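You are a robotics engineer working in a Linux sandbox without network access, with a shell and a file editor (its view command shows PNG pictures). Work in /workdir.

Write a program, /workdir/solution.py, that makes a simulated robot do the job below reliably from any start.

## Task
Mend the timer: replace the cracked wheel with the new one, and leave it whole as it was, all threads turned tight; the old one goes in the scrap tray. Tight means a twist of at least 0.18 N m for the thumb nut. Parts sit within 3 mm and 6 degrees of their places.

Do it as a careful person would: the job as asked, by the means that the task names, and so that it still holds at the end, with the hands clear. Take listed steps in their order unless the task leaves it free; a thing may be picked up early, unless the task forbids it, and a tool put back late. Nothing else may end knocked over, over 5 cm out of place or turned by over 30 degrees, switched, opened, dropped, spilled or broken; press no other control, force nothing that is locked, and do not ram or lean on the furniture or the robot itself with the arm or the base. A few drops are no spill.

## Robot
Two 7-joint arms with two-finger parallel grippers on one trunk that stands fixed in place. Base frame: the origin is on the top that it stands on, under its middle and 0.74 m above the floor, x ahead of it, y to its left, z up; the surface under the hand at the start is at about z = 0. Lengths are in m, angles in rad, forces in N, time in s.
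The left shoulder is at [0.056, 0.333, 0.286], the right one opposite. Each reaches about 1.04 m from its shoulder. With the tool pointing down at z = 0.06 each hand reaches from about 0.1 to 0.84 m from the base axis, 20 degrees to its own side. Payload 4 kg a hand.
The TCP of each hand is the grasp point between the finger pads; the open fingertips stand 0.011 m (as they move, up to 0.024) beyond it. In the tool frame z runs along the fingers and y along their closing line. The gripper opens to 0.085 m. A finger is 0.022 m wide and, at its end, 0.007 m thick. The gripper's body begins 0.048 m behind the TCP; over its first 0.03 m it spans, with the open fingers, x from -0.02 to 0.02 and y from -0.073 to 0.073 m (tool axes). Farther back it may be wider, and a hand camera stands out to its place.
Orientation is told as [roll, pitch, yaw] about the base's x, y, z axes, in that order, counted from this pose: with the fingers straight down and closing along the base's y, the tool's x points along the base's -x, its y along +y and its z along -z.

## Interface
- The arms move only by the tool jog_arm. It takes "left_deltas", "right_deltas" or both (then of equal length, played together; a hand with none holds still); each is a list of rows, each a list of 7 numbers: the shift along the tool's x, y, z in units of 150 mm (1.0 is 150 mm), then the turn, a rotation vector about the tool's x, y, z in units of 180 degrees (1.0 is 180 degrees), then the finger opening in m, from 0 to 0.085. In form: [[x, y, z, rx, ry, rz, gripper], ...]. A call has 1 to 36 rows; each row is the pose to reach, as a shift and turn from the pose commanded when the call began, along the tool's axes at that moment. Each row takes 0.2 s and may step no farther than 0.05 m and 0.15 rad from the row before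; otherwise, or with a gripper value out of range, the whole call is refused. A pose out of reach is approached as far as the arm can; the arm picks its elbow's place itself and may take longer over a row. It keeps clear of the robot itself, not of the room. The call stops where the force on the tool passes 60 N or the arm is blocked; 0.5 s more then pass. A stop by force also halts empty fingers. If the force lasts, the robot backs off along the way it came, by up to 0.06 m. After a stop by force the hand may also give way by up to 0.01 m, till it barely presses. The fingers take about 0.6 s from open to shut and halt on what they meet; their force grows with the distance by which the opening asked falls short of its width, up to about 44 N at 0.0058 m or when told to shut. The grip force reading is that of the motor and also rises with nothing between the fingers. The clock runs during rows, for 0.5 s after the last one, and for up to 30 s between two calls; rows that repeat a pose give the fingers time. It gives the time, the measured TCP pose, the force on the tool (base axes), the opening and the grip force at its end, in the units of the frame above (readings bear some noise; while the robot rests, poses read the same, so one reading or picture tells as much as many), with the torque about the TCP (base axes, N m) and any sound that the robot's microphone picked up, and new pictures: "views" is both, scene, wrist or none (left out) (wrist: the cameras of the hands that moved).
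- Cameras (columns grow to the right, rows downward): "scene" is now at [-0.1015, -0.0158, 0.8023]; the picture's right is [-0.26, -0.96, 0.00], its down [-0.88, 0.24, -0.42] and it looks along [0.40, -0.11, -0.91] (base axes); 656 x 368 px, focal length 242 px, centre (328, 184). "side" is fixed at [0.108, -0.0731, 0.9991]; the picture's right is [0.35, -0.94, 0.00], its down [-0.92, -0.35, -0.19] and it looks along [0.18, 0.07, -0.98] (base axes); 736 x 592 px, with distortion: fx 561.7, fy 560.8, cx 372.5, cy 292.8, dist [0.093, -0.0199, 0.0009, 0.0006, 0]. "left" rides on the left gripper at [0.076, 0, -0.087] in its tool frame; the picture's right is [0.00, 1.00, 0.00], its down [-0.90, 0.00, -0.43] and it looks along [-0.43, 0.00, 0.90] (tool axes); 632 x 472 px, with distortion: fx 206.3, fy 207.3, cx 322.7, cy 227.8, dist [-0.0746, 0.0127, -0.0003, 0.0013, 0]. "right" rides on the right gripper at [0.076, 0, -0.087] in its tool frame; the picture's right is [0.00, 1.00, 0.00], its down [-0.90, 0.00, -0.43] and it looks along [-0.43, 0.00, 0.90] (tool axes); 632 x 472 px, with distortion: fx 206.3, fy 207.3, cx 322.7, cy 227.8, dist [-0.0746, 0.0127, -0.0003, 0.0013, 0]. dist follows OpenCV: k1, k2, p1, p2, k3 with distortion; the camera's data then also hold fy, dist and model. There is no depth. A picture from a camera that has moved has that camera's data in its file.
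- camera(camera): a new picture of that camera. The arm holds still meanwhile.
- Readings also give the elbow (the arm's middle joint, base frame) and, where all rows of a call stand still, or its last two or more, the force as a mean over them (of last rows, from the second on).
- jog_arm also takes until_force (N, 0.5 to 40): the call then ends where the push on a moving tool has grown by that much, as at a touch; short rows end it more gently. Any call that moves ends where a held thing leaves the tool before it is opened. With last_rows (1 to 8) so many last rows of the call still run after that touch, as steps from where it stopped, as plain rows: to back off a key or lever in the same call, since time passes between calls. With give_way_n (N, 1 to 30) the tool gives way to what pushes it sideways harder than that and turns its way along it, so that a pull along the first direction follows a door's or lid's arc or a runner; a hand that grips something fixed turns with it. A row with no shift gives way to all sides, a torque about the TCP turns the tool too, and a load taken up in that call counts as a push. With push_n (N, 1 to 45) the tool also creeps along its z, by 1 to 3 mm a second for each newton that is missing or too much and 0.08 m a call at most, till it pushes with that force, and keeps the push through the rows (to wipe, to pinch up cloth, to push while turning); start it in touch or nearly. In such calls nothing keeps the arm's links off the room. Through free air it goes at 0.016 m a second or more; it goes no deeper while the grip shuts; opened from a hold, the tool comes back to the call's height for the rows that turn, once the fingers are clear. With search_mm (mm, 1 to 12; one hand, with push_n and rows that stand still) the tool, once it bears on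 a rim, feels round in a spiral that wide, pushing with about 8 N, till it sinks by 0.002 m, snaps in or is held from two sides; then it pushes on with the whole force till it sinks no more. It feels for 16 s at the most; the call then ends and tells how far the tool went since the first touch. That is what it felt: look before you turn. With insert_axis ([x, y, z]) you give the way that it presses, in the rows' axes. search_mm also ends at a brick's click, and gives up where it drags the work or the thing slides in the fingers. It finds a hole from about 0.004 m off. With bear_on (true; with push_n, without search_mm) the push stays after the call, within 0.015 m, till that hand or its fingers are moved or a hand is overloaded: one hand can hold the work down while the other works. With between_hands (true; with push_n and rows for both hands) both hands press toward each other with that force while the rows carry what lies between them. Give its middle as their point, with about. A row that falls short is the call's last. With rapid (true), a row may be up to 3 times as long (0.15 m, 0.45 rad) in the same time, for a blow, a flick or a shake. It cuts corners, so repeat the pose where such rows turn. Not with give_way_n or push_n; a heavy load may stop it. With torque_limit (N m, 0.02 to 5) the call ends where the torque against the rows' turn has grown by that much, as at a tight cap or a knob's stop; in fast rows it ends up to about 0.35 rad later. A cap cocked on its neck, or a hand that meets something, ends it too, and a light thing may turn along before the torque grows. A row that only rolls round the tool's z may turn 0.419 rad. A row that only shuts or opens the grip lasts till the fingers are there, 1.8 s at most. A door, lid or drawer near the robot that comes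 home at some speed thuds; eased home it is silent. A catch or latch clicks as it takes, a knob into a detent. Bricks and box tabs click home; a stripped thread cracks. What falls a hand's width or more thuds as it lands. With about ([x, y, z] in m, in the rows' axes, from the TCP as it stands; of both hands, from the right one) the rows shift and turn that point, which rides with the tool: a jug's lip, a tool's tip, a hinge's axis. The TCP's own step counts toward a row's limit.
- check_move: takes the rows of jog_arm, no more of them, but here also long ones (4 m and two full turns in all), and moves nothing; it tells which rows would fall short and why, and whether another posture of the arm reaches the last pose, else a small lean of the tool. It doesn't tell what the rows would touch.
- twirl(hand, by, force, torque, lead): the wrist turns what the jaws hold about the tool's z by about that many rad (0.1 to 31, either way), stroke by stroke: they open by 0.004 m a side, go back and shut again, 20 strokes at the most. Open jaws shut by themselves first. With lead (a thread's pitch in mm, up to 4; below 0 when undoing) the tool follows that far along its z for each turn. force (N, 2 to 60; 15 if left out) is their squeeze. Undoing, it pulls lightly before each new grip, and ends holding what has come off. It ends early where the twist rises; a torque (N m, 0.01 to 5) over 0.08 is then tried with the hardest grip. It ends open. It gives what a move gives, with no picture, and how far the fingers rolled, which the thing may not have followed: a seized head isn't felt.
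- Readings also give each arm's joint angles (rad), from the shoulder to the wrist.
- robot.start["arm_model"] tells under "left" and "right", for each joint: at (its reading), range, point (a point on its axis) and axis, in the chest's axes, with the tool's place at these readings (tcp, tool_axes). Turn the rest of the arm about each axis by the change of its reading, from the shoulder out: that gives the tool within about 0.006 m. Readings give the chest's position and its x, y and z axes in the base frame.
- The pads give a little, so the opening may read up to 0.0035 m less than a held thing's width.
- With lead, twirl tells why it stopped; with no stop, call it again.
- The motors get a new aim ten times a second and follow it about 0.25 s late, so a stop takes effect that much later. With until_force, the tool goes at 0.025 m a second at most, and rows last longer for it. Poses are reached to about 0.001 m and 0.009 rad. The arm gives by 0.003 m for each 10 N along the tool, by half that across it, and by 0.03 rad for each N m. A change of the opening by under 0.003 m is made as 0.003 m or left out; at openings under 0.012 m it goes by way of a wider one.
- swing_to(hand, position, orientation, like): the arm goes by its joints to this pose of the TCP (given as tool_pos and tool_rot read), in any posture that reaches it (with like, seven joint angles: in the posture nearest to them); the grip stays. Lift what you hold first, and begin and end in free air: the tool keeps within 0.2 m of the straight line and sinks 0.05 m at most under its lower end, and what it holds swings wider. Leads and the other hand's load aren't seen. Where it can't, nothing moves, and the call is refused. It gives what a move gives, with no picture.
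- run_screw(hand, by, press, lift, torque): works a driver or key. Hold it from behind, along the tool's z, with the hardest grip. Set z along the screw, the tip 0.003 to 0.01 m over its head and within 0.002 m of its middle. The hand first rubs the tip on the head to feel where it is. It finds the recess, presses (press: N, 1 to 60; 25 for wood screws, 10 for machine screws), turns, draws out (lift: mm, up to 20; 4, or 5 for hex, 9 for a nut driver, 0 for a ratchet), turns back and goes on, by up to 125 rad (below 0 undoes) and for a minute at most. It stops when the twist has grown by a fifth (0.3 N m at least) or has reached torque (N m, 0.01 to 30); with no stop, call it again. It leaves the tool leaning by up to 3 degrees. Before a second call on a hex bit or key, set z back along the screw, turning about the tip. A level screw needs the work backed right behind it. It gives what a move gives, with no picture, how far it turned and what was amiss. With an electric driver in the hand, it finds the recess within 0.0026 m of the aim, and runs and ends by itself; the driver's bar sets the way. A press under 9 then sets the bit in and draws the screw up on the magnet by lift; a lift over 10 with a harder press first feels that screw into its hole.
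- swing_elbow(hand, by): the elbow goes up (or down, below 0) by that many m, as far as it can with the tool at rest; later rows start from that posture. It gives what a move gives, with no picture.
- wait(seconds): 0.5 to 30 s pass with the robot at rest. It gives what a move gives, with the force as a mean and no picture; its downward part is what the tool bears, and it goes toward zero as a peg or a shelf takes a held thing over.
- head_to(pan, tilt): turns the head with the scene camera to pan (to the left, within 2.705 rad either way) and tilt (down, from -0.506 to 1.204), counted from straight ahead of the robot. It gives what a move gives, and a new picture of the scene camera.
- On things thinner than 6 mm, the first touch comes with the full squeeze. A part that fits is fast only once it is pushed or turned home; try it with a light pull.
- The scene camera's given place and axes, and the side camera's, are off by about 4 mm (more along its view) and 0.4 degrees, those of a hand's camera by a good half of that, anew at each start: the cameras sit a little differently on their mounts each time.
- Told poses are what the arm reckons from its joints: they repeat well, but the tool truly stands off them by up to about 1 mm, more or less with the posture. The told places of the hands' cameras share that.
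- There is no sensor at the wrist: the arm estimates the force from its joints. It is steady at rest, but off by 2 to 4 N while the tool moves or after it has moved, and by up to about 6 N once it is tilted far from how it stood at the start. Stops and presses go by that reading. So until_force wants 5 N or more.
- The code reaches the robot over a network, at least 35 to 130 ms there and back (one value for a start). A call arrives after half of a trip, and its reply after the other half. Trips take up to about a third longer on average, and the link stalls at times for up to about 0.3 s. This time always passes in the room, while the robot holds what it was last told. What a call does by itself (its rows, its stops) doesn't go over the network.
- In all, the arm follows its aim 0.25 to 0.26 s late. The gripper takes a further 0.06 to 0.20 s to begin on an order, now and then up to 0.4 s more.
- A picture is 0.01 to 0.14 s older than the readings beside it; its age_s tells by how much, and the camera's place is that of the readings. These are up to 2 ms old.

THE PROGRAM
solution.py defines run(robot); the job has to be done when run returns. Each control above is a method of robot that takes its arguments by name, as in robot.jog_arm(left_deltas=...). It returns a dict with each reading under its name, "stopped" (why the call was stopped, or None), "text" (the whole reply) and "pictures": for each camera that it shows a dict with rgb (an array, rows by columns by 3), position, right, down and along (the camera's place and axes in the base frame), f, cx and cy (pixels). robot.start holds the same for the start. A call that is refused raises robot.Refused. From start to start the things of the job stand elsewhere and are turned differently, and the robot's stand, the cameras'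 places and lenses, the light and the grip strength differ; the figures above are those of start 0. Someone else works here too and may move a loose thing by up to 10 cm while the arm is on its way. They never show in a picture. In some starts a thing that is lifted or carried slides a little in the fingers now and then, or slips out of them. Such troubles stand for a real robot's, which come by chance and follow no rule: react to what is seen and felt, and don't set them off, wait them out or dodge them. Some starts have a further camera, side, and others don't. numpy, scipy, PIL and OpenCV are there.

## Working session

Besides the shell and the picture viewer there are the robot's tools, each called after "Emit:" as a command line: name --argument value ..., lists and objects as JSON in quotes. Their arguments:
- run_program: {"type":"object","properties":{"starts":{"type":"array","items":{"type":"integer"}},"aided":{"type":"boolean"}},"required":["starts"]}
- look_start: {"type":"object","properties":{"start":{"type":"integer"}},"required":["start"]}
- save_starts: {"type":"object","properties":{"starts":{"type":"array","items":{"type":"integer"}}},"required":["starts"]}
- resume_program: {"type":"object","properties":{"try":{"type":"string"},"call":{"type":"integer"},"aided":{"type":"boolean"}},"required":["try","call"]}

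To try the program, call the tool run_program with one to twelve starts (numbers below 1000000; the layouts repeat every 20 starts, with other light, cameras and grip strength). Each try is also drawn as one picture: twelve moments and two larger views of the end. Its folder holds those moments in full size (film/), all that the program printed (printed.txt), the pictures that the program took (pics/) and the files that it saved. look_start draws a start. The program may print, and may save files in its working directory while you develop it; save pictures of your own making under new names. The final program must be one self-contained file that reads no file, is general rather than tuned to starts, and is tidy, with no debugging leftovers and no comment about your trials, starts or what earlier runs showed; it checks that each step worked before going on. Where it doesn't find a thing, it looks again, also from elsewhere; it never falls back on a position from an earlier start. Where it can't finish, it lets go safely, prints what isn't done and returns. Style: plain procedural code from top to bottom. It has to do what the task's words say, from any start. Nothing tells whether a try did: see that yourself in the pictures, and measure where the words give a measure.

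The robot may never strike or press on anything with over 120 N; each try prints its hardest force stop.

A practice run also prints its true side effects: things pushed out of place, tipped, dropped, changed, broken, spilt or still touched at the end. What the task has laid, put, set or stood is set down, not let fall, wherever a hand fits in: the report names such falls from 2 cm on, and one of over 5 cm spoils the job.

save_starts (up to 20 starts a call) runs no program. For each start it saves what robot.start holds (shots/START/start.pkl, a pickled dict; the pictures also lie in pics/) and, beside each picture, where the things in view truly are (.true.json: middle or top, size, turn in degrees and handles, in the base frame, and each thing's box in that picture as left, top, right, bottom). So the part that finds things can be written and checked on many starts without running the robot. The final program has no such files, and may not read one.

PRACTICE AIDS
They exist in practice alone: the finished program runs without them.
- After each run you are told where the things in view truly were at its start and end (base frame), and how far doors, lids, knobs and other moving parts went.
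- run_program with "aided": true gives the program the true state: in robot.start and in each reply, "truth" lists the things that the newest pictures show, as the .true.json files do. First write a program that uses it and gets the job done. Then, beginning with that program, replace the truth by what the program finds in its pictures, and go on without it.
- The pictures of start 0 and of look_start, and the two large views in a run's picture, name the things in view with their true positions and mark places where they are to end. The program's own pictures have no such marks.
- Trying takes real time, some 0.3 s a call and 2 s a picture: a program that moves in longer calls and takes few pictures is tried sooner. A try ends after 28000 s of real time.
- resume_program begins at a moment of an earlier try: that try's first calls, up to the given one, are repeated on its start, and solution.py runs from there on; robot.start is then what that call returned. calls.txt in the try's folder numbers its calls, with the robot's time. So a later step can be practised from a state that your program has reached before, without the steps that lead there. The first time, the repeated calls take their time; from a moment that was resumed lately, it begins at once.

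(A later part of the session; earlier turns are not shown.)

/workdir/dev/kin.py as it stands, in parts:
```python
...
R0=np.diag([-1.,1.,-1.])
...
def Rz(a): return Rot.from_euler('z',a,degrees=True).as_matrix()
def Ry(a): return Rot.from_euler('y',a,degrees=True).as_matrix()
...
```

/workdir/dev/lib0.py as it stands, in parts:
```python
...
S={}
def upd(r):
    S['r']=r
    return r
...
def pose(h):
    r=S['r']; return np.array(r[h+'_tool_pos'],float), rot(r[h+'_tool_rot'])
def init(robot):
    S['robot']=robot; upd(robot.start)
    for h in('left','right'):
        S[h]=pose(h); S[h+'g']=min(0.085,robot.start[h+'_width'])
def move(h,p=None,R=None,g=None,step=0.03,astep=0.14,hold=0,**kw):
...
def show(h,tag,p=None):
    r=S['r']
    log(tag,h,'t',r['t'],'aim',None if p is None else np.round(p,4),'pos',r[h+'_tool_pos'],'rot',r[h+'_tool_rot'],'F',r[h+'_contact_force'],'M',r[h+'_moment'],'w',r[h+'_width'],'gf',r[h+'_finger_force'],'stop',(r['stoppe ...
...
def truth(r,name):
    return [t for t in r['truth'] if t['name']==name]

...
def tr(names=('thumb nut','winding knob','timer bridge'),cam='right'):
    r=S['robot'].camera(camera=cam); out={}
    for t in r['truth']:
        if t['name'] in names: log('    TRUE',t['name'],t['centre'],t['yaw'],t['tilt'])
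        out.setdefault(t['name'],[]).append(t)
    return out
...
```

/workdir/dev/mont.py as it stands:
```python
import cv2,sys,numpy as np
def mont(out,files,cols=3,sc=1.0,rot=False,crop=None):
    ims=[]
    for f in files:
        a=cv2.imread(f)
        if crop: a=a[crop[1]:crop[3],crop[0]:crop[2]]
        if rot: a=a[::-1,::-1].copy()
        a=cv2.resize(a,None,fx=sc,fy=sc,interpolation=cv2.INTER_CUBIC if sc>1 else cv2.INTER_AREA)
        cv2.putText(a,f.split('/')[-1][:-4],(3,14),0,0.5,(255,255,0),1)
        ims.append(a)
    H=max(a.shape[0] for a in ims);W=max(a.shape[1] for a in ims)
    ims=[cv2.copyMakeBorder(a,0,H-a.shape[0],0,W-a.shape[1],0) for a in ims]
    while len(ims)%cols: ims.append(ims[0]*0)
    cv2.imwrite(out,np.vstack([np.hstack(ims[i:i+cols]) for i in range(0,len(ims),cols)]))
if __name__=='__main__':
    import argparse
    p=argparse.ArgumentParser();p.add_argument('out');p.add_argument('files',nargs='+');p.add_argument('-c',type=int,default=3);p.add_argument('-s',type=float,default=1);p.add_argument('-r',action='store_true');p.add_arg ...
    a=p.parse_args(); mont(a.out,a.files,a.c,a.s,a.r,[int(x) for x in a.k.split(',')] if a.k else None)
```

```bash
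cd /workdir; cut -c1-330 runs/004_start8/log.txt | sed 's/aim \[[^]]*\] //' | grep -v "timer bridge"; python3 dev/mont.py v/a.png $(ls runs/004_start8/pics/*_side.png | tail -2) $(ls runs/004_start8/pics/*_left.png | tail -1) $(ls runs/004_start8/pics/*_right.png | sed -n '2p;4p;5p') -c 3 -s 0.9
```

```text
move right t 2.0 pos [0.3196, 0.0003, 0.3302] rot [-0.002, -0.002, -0.002] F [0.8, -1.3, -0.6] M [0.22, 0.1, 0.0] w 0.0851 gf 0.0 stop  []
move left t 3.8 pos [0.3174, 0.2577, 0.2975] rot [0.0, -0.009, 0.001] F [2.3, -0.7, 0.5] M [0.21, 0.25, 0.11] w 0.0 gf 35.7 stop  []
move left t 6.0 pos [0.2972, 0.1576, 0.1782] rot [-0.669, 0.22, -0.251] F [0.3, -1.3, -1.3] M [0.08, 0.06, 0.06] w 0.0 gf 35.3 stop  []
move left t 7.6 pos [0.2973, 0.1571, 0.0878] rot [-0.669, 0.222, -0.251] F [0.8, -1.4, -0.7] M [0.15, 0.08, -0.02] w 0.0 gf 35.7 stop  []
move left t 9.8 pos [0.2984, 0.1571, 0.0774] rot [-0.667, 0.22, -0.251] F [0.7, -0.3, -0.2] M [0.05, 0.1, 0.04] w 0.0 gf 35.7 stop stopped in row 8 (left hand): the force on the tool changed by as much as was asked; the c []
[-0.73, 1.082, -1.147, 2.203, 0.482, 0.628, 2.663] [0.329, 0.582, 0.4889]
move right t 12.2 pos [0.2893, 0.0999, 0.1395] rot [0.006, 0.0, 0.96] F [0.5, -0.8, 0.2] M [0.04, -0.01, 0.16] w 0.0505 gf 0.1 stop  []
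move right t 14.1 pos [0.2898, 0.1002, 0.083] rot [0.007, -0.005, 0.957] F [1.9, -1.2, 1.9] M [0.35, 0.21, -0.04] w 0.0505 gf 0.0 stop  []
    TRUE thumb nut [0.29, 0.18, 0.061] -90.0 0
    TRUE thumb nut [0.29, 0.02, 0.061] -90.0 0
    TRUE winding knob [0.29, 0.1, 0.066] -90.0 0
[0.653, 0.803, -0.698, 1.66, 0.62, 0.908, 2.506] [0.3022, -0.153, 0.581]
 left t 14.1 aim None pos [0.2983, 0.1572, 0.0773] rot [-0.668, 0.216, -0.251] F [0.4, 0.0, -0.4] M [0.05, -0.01, 0.05] w 0.0 gf 35.4 stop  []
move left t 15.9 pos [0.2983, 0.1572, 0.0772] rot [-0.671, 0.218, -0.252] F [0.0, 0.4, 5.0] M [-0.05, 0.03, 0.05] w 0.0 gf 35.6 stop  []
move left t 17.5 pos [0.2983, 0.1573, 0.0771] rot [-0.671, 0.216, -0.252] F [-0.5, 0.8, 11.1] M [-0.05, 0.05, 0.08] w 0.0 gf 35.5 stop  []
move left t 19.1 pos [0.2983, 0.1573, 0.077] rot [-0.672, 0.216, -0.252] F [-0.7, 1.0, 14.2] M [-0.06, 0.05, 0.06] w 0.0 gf 35.1 stop  []
move right t 20.3 pos [0.2904, 0.1, 0.0833] rot [0.002, 0.0, 0.956] F [0.7, -0.7, 3.7] M [0.16, -0.01, -0.08] w 0.0343 gf 44.6 stop  []
move right t 21.3 pos [0.2903, 0.1, 0.0833] rot [0.002, 0.0, 0.956] F [2.5, 0.8, -0.9] M [0.21, -0.01, -0.07] w 0.0343 gf 45.3 stop  []
    left t 21.3 aim None pos [0.2983, 0.1573, 0.077] rot [-0.674, 0.216, -0.253] F [-0.9, 1.4, 17.1] M [-0.12, 0.08, 0.08] w 0.0 gf 35.9 stop  []
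move right t 22.3 pos [0.2903, 0.1, 0.0834] rot [0.002, 0.0, 0.956] F [2.9, 2.1, -5.1] M [0.22, -0.02, -0.06] w 0.0343 gf 44.7 stop  []
    left t 22.3 aim None pos [0.2983, 0.1573, 0.077] rot [-0.674, 0.216, -0.253] F [-0.8, 1.4, 17.4] M [-0.1, 0.09, 0.05] w 0.0 gf 35.3 stop  []
move right t 23.3 pos [0.2904, 0.1, 0.0834] rot [0.004, 0.0, 0.956] F [3.5, 3.4, -9.2] M [0.26, 0.0, -0.06] w 0.0343 gf 45.0 stop  []
    left t 23.3 aim None pos [0.2983, 0.1573, 0.077] rot [-0.674, 0.216, -0.253] F [-0.8, 1.4, 17.4] M [-0.11, 0.07, 0.04] w 0.0 gf 35.9 stop  []
move right t 24.3 pos [0.2904, 0.1, 0.0835] rot [0.005, 0.0, 0.956] F [3.8, 4.6, -13.1] M [0.31, -0.04, -0.05] w 0.0343 gf 45.0 stop  []
    left t 24.3 aim None pos [0.2983, 0.1573, 0.077] rot [-0.674, 0.216, -0.253] F [-0.8, 1.4, 17.4] M [-0.1, 0.06, 0.04] w 0.0 gf 35.5 stop  []
move right t 25.3 pos [0.2892, 0.1001, 0.0927] rot [0.003, 0.0, 0.958] F [0.2, -1.5, 0.9] M [0.23, -0.05, 0.09] w 0.0343 gf 44.9 stop  ['heard: pop']
    left t 25.3 aim None pos [0.2983, 0.1573, 0.077] rot [-0.674, 0.216, -0.253] F [-0.8, 1.3, 17.1] M [-0.09, 0.08, 0.03] w 0.0 gf 35.1 stop  ['heard: pop']
    TRUE winding knob [0.289, 0.1, 0.076] -90.0 0
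    TRUE token timer chassis [0.29, 0.1, 0.034] -90.0 0
move right t 26.8 pos [0.2894, 0.0999, 0.1305] rot [0.002, 0.0, 0.956] F [0.2, 0.2, -1.3] M [-0.04, -0.03, 0.0] w 0.0343 gf 44.6 stop  []
    TRUE winding knob [0.289, 0.1, 0.113] -90.0 0
    TRUE token timer chassis [0.29, 0.1, 0.034] -90.0 0
move left t 28.9 pos [0.297, 0.1574, 0.0984] rot [-0.667, 0.22, -0.25] F [-0.3, -0.8, -0.8] M [0.13, -0.14, 0.02] w 0.0 gf 35.7 stop  []
move left t 30.4 pos [0.3169, 0.2579, 0.1786] rot [-0.667, 0.218, -0.25] F [0.9, -0.4, 0.1] M [0.06, -0.1, -0.07] w 0.0 gf 35.6 stop  []
move left t 33.6 pos [0.3491, 0.551, 0.3299] rot [0.0, 0.002, 0.002] F [1.9, -0.6, -0.3] M [0.2, 0.25, 0.19] w 0.0 gf 35.5 stop  []
move right t 35.6 pos [0.2895, 0.1, 0.1304] rot [0.0, 0.002, 0.002] F [0.4, -1.1, -0.8] M [0.2, 0.2, -0.23] w 0.0343 gf 44.7 stop  []
    TRUE thumb nut [0.29, 0.18, 0.061] -90.0 0
    TRUE thumb nut [0.29, 0.02, 0.061] -90.0 0
    TRUE winding knob [0.289, 0.1, 0.113] -145.0 0
move right t 37.5 pos [0.2495, -0.0707, 0.1299] rot [0.002, 0.002, 0.004] F [1.5, -0.5, -0.3] M [0.08, 0.34, -0.05] w 0.0343 gf 44.9 stop  []
move right t 39.1 pos [0.2497, -0.07, 0.04] rot [0.0, 0.002, 0.004] F [0.1, -0.4, 0.0] M [0.11, 0.11, 0.18] w 0.0343 gf 44.4 stop  []
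move right t 42.6 pos [0.2498, -0.0698, 0.0284] rot [0.0, 0.002, 0.004] F [1.2, 0.0, 0.7] M [-0.11, 0.31, 0.08] w 0.0343 gf 44.7 stop stopped in row 15 (right hand): the force on the tool changed by as much as was asked; the []
    TRUE thumb nut [0.29, 0.18, 0.061] -90.0 0
    TRUE thumb nut [0.29, 0.02, 0.061] -90.0 0
    TRUE winding knob [0.249, -0.07, 0.011] -145.0 0
move right t 43.9 pos [0.2498, -0.0698, 0.0284] rot [0.0, 0.002, 0.004] F [1.3, 0.0, 0.1] M [-0.1, 0.3, 0.09] w 0.0502 gf 0.0 stop  []
    TRUE thumb nut [0.29, 0.18, 0.061] -90.0 0
    TRUE thumb nut [0.29, 0.02, 0.061] -90.0 0
    TRUE winding knob [0.249, -0.069, 0.011] -145.0 0
move right t 45.4 pos [0.2501, -0.0706, 0.1206] rot [0.002, 0.0, 0.004] F [1.0, -1.5, 0.8] M [0.37, 0.14, 0.03] w 0.0502 gf 0.0 stop  []
    TRUE thumb nut [0.29, 0.18, 0.061] -90.0 0
    TRUE thumb nut [0.29, 0.02, 0.061] -90.0 0
    TRUE winding knob [0.249, -0.069, 0.011] -145.0 0
move right t 46.9 pos [0.2899, 0.0203, 0.1192] rot [-0.001, 0.004, 0.004] F [2.3, 0.0, 0.0] M [-0.07, 0.27, 0.11] w 0.0399 gf 0.1 stop  []
move right t 48.3 pos [0.289, 0.0202, 0.081] rot [0.0, 0.002, 0.005] F [-0.5, 0.3, 0.2] M [-0.15, 0.04, 0.16] w 0.0399 gf 0.1 stop  []
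    TRUE thumb nut [0.29, 0.18, 0.061] -90.0 0
    TRUE thumb nut [0.29, 0.02, 0.061] -90.0 0
    TRUE winding knob [0.249, -0.069, 0.011] -145.0 0
twirl right t 70.1 aim None pos [0.2903, 0.0198, 0.0816] rot [-0.002, -0.002, 0.002] F [0.4, -0.3, 0.5] M [0.22, -0.13, -0.04] w 0.0389 gf 0.2 stop  ['fingers rolled: -3.142', 'strokes: 3']
    TRUE thumb nut [0.29, 0.18, 0.061] -90.0 0
    TRUE thumb nut [0.29, 0.02, 0.061] 90.0 0
twirl right t 91.9 aim None pos [0.2898, 0.0196, 0.0824] rot [-0.003, -0.003, 0.01] F [-1.2, -1.0, 1.4] M [0.26, -0.03, 0.04] w 0.0389 gf 0.1 stop  ['fingers rolled: -3.142', 'strokes: 3']
    TRUE thumb nut [0.29, 0.18, 0.061] -90.0 0
    TRUE thumb nut [0.29, 0.02, 0.062] -90.0 0
twirl right t 113.8 aim None pos [0.29, 0.0196, 0.0829] rot [-0.003, -0.011, 0.014] F [-0.6, 0.0, -0.8] M [0.09, 0.0, -0.07] w 0.0389 gf 0.1 stop  ['fingers rolled: -3.142', 'strokes: 3']
    TRUE thumb nut [0.29, 0.18, 0.061] -90.0 0
    TRUE thumb nut [0.29, 0.02, 0.062] 90.0 0
twirl right t 136.0 aim None pos [0.2892, 0.0195, 0.0838] rot [0.005, -0.019, 0.016] F [1.3, -0.6, -0.3] M [0.24, 0.31, -0.06] w 0.0389 gf 0.1 stop  ['fingers rolled: -3.142', 'strokes: 3']
    TRUE thumb nut [0.29, 0.18, 0.061] -90.0 0
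    TRUE thumb nut [0.29, 0.02, 0.063] -90.0 0
twirl right t 157.9 aim None pos [0.2902, 0.0193, 0.0842] rot [0.012, -0.017, 0.021] F [1.8, -1.7, -0.8] M [0.25, 0.32, -0.06] w 0.0389 gf 0.2 stop  ['fingers rolled: -3.142', 'strokes: 3']
    TRUE thumb nut [0.29, 0.18, 0.061] -90.0 0
    TRUE thumb nut [0.29, 0.02, 0.063] 89.0 0
twirl right t 179.7 aim None pos [0.2896, 0.0191, 0.0852] rot [0.023, -0.021, 0.019] F [0.3, 0.1, 0.3] M [0.05, 0.08, -0.12] w 0.0389 gf 0.0 stop  ['fingers rolled: -3.142', 'strokes: 3']
    TRUE thumb nut [0.29, 0.18, 0.061] -90.0 0
    TRUE thumb nut [0.29, 0.02, 0.064] -91.0 0
twirl right t 201.3 aim None pos [0.2892, 0.0191, 0.0861] rot [0.031, -0.019, 0.016] F [1.1, -0.5, 0.8] M [0.13, 0.15, 0.05] w 0.0389 gf 0.0 stop  ['fingers rolled: -3.142', 'strokes: 3']
    TRUE thumb nut [0.29, 0.18, 0.061] -90.0 0
    TRUE thumb nut [0.29, 0.02, 0.064] 88.0 0
twirl right t 223.1 aim None pos [0.289, 0.0191, 0.0864] rot [0.035, -0.019, 0.018] F [0.4, -1.6, 0.6] M [0.42, 0.12, -0.05] w 0.0389 gf 0.0 stop  ['fingers rolled: -3.142', 'strokes: 3']
    TRUE thumb nut [0.29, 0.18, 0.061] -90.0 0
    TRUE thumb nut [0.29, 0.02, 0.065] -93.0 0
twirl right t 245.0 aim None pos [0.2897, 0.0188, 0.0871] rot [0.037, -0.015, 0.016] F [0.4, -0.1, 0.2] M [-0.05, 0.21, -0.31] w 0.0389 gf 0.1 stop  ['fingers rolled: -3.142', 'strokes: 3']
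    TRUE thumb nut [0.29, 0.18, 0.061] -90.0 0
    TRUE thumb nut [0.29, 0.02, 0.065] 84.0 0
twirl right t 266.8 aim None pos [0.289, 0.019, 0.0875] rot [0.038, -0.017, 0.024] F [0.1, -0.6, 0.5] M [0.25, 0.07, -0.02] w 0.0393 gf 0.1 stop  ['fingers rolled: -3.142', 'strokes: 3']
    TRUE thumb nut [0.29, 0.18, 0.061] -90.0 0
    TRUE thumb nut [0.29, 0.02, 0.066] -101.0 0
```

View /workdir/v/a.png

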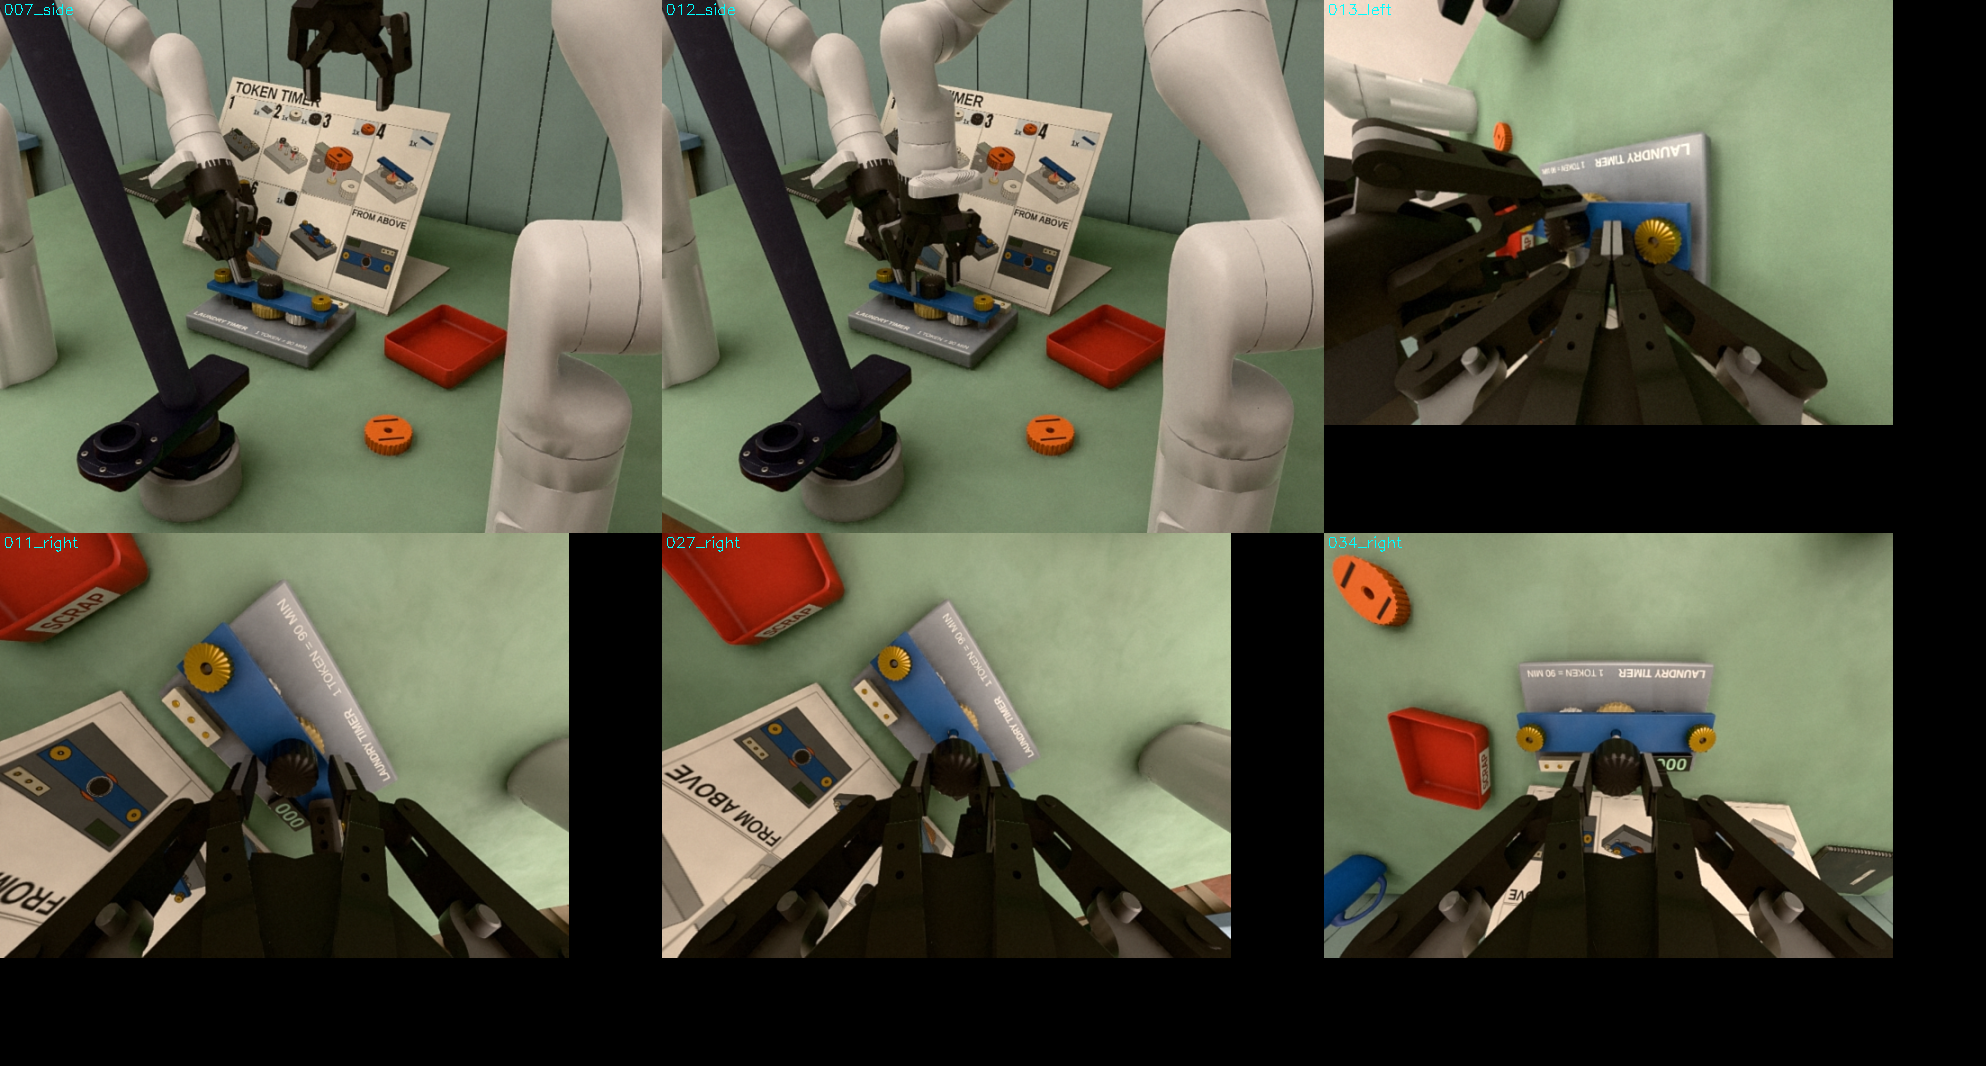

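```bash
cd /workdir; cat > dev/clear.py <<'E'
import numpy as np, itertools
from scipy.spatial import cKDTree
from kin import *
def seg(a,b,hx,r):
    a=np.array(a);b=np.array(b);out=[]
    for s in np.linspace(0,1,int(np.linalg.norm(b-a)/0.004)+2):
        for x in np.linspace(-hx,hx,int(hx/0.002)+1):
            for t in np.arange(0,6.28,0.785):
                p=a+(b-a)*s; out.append([x,p[0]+r*np.cos(t),p[1]+r*np.sin(t)])
    return out
def box(lo,hi,d=0.005):
    return [list(p) for p in itertools.product(*[np.linspace(l,h,int((h-l)/d)+2) for l,h in zip(lo,hi)])]
def cyl(r,z0,z1,c=(0,0)):
    return [[c[0]+rr*np.cos(t),c[1]+rr*np.sin(t),z] for z in np.arange(z0,z1+1e-9,0.004) for t in np.arange(0,6.28,0.004/r) for rr in ((r,) if z0+.003<z<z1-.003 else (r,r*.7,r*.3))]
def grip(w):
    y=w/2-0.0055; z=np.sqrt(0.0575**2-y*y); th=np.arctan2(.037,.044)-np.arctan2(y,z)
    sp=np.array([0.0132,-0.0775]); pv=sp+[y,z]; fo=pv+[0.018,-0.0065]
    dr=np.array([0.0306,-0.0835]); dc=dr+[0.0315*np.cos(th)+.00376*np.sin(th),0.0315*np.sin(th)-.00376*np.cos(th)]
    tip=pv[1]+0.0445
    P=seg(sp,pv,0.0195,0.006)+seg(pv,fo,0.0135,0.006)+seg(fo,dc,0.0135,0.006)+seg(dr,dc,0.012,0.007)+box([-.011,w/2,tip-.0375],[.011,w/2+.0075,tip],0.003)+seg(pv,[w/2+.008,tip-.025],0.008,0.005)
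    P=np.array(P); P=np.vstack([P,P*[1,-1,1]])
    return np.vstack([P,cyl(0.0375,-0.15,-0.09),box([-.03,-.0375,-.09],[.03,.0375,-.068]),cyl(0.046,-0.34,-0.14),box([0.03,-.046,-.175],[.075,.046,-.14]),box([0.06,-.022,-.115],[.1,.022,-.08]),box([0.03,-.012,-.14],[.08,.012,-.11])])
G0=grip(0.0); G1=np.vstack([grip(0.048),grip(0.035)])
tim=np.array(cyl(0.013,0.054,0.068,(0,0.08))+cyl(0.018,0.055,0.077)+box([0.03,0.04,0.026],[0.06,0.09,0.036])+box([-.065,-.1,.025],[.065,.1,.026])+[[0.113+z*0.5,y,z] for z in np.arange(0,.27,.005) for y in np.arange(-.1,.35,.005)])
Tt=cKDTree(tim)
if __name__=='__main__':
    res=[]
    for ry in (30,55,70):
        Tr=cKDTree(G1@(Rz(ry)@R0).T+[0,0,0.082])
        for az,t,spin,py in itertools.product((40,50,60,70),(40,45,50,55),(-100,-85,-70,-55,-40,150,180),(0.042,0.048)):
            R=Rz(az)@Ry(t)@Rz(spin)@R0
            W=G0@R.T; near=G0[:,2]>0.018; low=W[near][np.argmin(W[near][:,2])]
            W=W-R@[0,0,0.024]+[0,py,0]; W[:,2]+=0.054-W[near][:,2].min()
            d1=Tr.query(W,distance_upper_bound=.05)[0].min(); d2=Tt.query(W,distance_upper_bound=.05)[0].min()
            res.append((min(d1,d2),d1,d2,ry,az,t,spin,py,W[:,2].min()))
            if (ry,az,t,spin,py)==(55,60,40,-70,0.042): print('old',res[-1])
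    res.sort(reverse=True)
    for r in res[:12]: print(np.round(r,4).tolist())
    print()
    for r in [r for r in res if r[6]<0][:20]: print(np.round(r,4).tolist())
E
cd dev; time python3 clear.py
```

```text
old (np.float64(0.00635249179026344), np.float64(0.009332937291274159), np.float64(0.00635249179026344), 55, 60, 40, -70, 0.042, np.float64(0.054))
[0.011, 0.0132, 0.011, 55.0, 40.0, 40.0, 150.0, 0.042, 0.054]
[0.0106, 0.0146, 0.0106, 55.0, 40.0, 45.0, -40.0, 0.042, 0.054]
[0.0106, 0.0117, 0.0106, 70.0, 40.0, 45.0, -40.0, 0.042, 0.054]
[0.0102, 0.0102, 0.0114, 55.0, 40.0, 40.0, -40.0, 0.042, 0.054]
[0.0096, 0.0126, 0.0096, 55.0, 40.0, 45.0, -55.0, 0.042, 0.054]
[0.0096, 0.012, 0.0096, 70.0, 40.0, 45.0, -55.0, 0.042, 0.054]
[0.0091, 0.0133, 0.0091, 55.0, 50.0, 40.0, -40.0, 0.042, 0.054]
[0.0091, 0.0119, 0.0091, 70.0, 50.0, 40.0, -40.0, 0.042, 0.054]
[0.0086, 0.0086, 0.0092, 70.0, 50.0, 40.0, -55.0, 0.042, 0.054]
[0.0086, 0.0086, 0.0092, 55.0, 50.0, 40.0, -55.0, 0.042, 0.054]
[0.0083, 0.0181, 0.0083, 70.0, 40.0, 40.0, 180.0, 0.042, 0.054]
[0.0083, 0.0132, 0.0083, 55.0, 40.0, 40.0, 180.0, 0.042, 0.054]

[0.0106, 0.0146, 0.0106, 55.0, 40.0, 45.0, -40.0, 0.042, 0.054]
[0.0106, 0.0117, 0.0106, 70.0, 40.0, 45.0, -40.0, 0.042, 0.054]
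[0.0102, 0.0102, 0.0114, 55.0, 40.0, 40.0, -40.0, 0.042, 0.054]
[0.0096, 0.0126, 0.0096, 55.0, 40.0, 45.0, -55.0, 0.042, 0.054]
[0.0096, 0.012, 0.0096, 70.0, 40.0, 45.0, -55.0, 0.042, 0.054]
[0.0091, 0.0133, 0.0091, 55.0, 50.0, 40.0, -40.0, 0.042, 0.054]
[0.0091, 0.0119, 0.0091, 70.0, 50.0, 40.0, -40.0, 0.042, 0.054]
[0.0086, 0.0086, 0.0092, 70.0, 50.0, 40.0, -55.0, 0.042, 0.054]
[0.0086, 0.0086, 0.0092, 55.0, 50.0, 40.0, -55.0, 0.042, 0.054]
[0.0082, 0.0151, 0.0082, 55.0, 40.0, 40.0, -40.0, 0.048, 0.054]
[0.0082, 0.0104, 0.0082, 70.0, 40.0, 40.0, -40.0, 0.048, 0.054]
[0.0082, 0.0093, 0.0082, 30.0, 40.0, 40.0, -40.0, 0.048, 0.054]
[0.0082, 0.0169, 0.0082, 70.0, 50.0, 45.0, -55.0, 0.042, 0.054]
[0.0082, 0.0149, 0.0082, 55.0, 50.0, 45.0, -55.0, 0.042, 0.054]
[0.0082, 0.0192, 0.0082, 70.0, 50.0, 45.0, -40.0, 0.042, 0.054]
[0.0082, 0.014, 0.0082, 55.0, 50.0, 45.0, -40.0, 0.042, 0.054]
[0.0079, 0.0097, 0.0079, 55.0, 40.0, 40.0, -100.0, 0.042, 0.054]
[0.0079, 0.0096, 0.0079, 70.0, 40.0, 40.0, -100.0, 0.042, 0.054]
[0.0076, 0.0122, 0.0076, 70.0, 60.0, 40.0, -55.0, 0.042, 0.054]
[0.0076, 0.0122, 0.0076, 55.0, 60.0, 40.0, -55.0, 0.042, 0.054]
real	0m42.493s
user	0m42.524s
sys	0m0.056s
```

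```bash
cd /workdir; cat >> dev/lib0.py <<'E'
def rows(h,wps,**kw):
    p0,Rc=S[h]; out=[]
    for p,R,g in wps:
        out.append([float(x) for x in list(Rc.T@(np.array(p)-p0)/0.15)+list(Rot.from_matrix(Rc.T@R).as_rotvec()/np.pi)+[g]])
    r=upd(S['robot'].jog_arm(**{h+'_deltas':out},**kw))
    S[h]=(np.array(wps[-1][0],float),wps[-1][1]); S[h+'g']=wps[-1][2]
    if r['stopped']: S[h]=pose(h)
    show(h,'rows'); return r
def roll(h,ang,dz=0,g=None,step=0.4,hold=0,pre=0,**kw):
    # ang: base yaw (rad)
    p0,Rc=S[h]; n=int(np.ceil(abs(ang)/step)); g=S[h+'g'] if g is None else g
    out=[[0,0,0,0,0,0,g]]*pre+[[0,0,float(-dz*min(i,n)/n/0.15),0,0,float(-ang*min(i,n)/n/np.pi),g] for i in range(1,n+1+hold)]
    r=upd(S['robot'].jog_arm(**{h+'_deltas':out},**kw))
    S[h]=(p0+[0,0,dz],Rz(np.degrees(ang))@Rc); S[h+'g']=g
    if r['stopped']: S[h]=pose(h)
    show(h,'roll'); return r
E
cat > dev/e4.py <<'E'
def run(robot):
    init(robot)
    h='right'
    c=np.array(truth(robot.start,'winding knob')[0]['centre'])*[1,1,0]
    move(h,c+[0.03,-0.1,0.33])
    R=Rz(45)@Ry(45)@Rz(-45)@R0; u=-R[:,2]
    P=c+[0,0.043,0.060]+0.024*u
    move('left',P+[0.02,0.1,0.22],g=0.0)
    move('left',P+[0,0,0.1],R)
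    move('left',P+[0,0,0.01],step=0.02)
    move('left',P+[0,0,-0.015],step=0.002,until_force=6)
    move(h,c+[0,0,0.14],Rz(55)@R0,g=0.048)
    move(h,c+[0,0,0.082],step=0.01); robot.camera(camera='side'); robot.camera(camera='left')
    show('left','')
    for i in range(3):
        move('left',S['left'][0]+[0,0,-0.003],step=0.001,hold=2)
    move(h,g=0.0)
    for i in range(14):
        r=move(h,S[h][0]+[0,0,0.002],step=0.002); show('left','   '); 
        if 'pop' in r['text']: break
    move(h,c+[0,0,0.13],step=0.01); tr(('winding knob','token timer chassis'))
    move('left',P+[0,0,0.02],step=0.004)
    move('left',P+[0.02,0.1,0.1])
    move('left',[0.35,0.55,0.33],R0)
    move(h,c+[0,0,0.13],R0); tr()
    move(h,c+[0.0,0.17,0.13])
    move(h,c+[0.0,0.17,0.035],step=0.02)
    r=move(h,c+[0.0,0.17,0.02],step=0.001,until_force=5)
    move(h,g=0.05)
    move(h,c+[0.0,0.17,0.12],g=0.05); tr()
    move(h,c+[0,-0.08,0.12],g=0.036)
    z=0.081
    move(h,c+[0,-0.08,z],step=0.01); tr()
    A=np.radians(240)
    roll(h,np.radians(40))
    for i in range(25):
        roll(h,-A,g=0.036,pre=2)
        move(h,g=0.0)
        roll(h,A,dz=0.001*240/360); z+=0.001*240/360
        z0=pose(h)[0][2]
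        move(h,c+[0,-0.08,z+0.003]); tr(('thumb nut','token timer chassis'))
        if pose(h)[0][2]-z0>0.002: break
        move(h,c+[0,-0.08,z])
    move(h,c+[0,-0.08,0.12]); tr()
E
cat dev/lib0.py dev/e4.py > solution.py
```

```text
(no output)
```

Emit:
run_program --starts '[0]' --aided true

```text
start 0: the program ran to its end; ended at 156 s after 96 calls; force stops 0; side effects: meter nut2 is still touched; picture: runs/005_start0/film.png
truly, at the start (base frame, m): timer bridge middle [0.24, 0.1, 0.05], turned -90.0 degrees; ratchet gear middle [0.24, 0.145, 0.037], turned -90.0 degrees; new wheel middle [0.372, -0.067, 0.007], turned 174.0 degrees; timer gear middle [0.24, 0.053, 0.037], turned -90.0 degrees; thumb nut middle [0.24, 0.18, 0.061], turned -90.0 degrees; thumb nut middle [0.24, 0.02, 0.061], turned -90.0 degrees; winding knob middle [0.24, 0.1, 0.066], turned -90.0 degrees; cracked wheel middle [0.24, 0.1, 0.037], turned -90.0 degrees; meter scrap top [0.27, -0.23, 0.004], turned -90.0 degrees; leaflet middle [0.586, 0.009, 0.133], turned -87.0 degrees; scrap tray middle [0.27, -0.23, 0.015], turned -90.0 degrees; token timer chassis middle [0.24, 0.1, 0.034], turned -90.0 degrees
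truly, at the end (base frame, m): timer bridge middle [0.24, 0.099, 0.05], turned -90.0 degrees; new wheel middle [0.372, -0.067, 0.007], turned 174.0 degrees; timer gear middle [0.24, 0.052, 0.037], turned -90.0 degrees; thumb nut middle [0.24, 0.179, 0.061], turned -90.0 degrees; thumb nut middle [0.239, 0.019, 0.101], turned 148.0 degrees; winding knob middle [0.24, 0.27, 0.011], turned -145.0 degrees; cracked wheel middle [0.24, 0.099, 0.037], turned -90.0 degrees; meter scrap top [0.27, -0.23, 0.004], turned -90.0 degrees; token timer chassis middle [0.24, 0.099, 0.034], turned -90.0 degrees; scrap tray middle [0.27, -0.23, 0.015], turned -90.0 degrees; leaflet middle [0.586, 0.009, 0.133], turned -87.0 degrees; repairs book middle [0.6, 0.62, 0.007], turned -10.0 degrees
```

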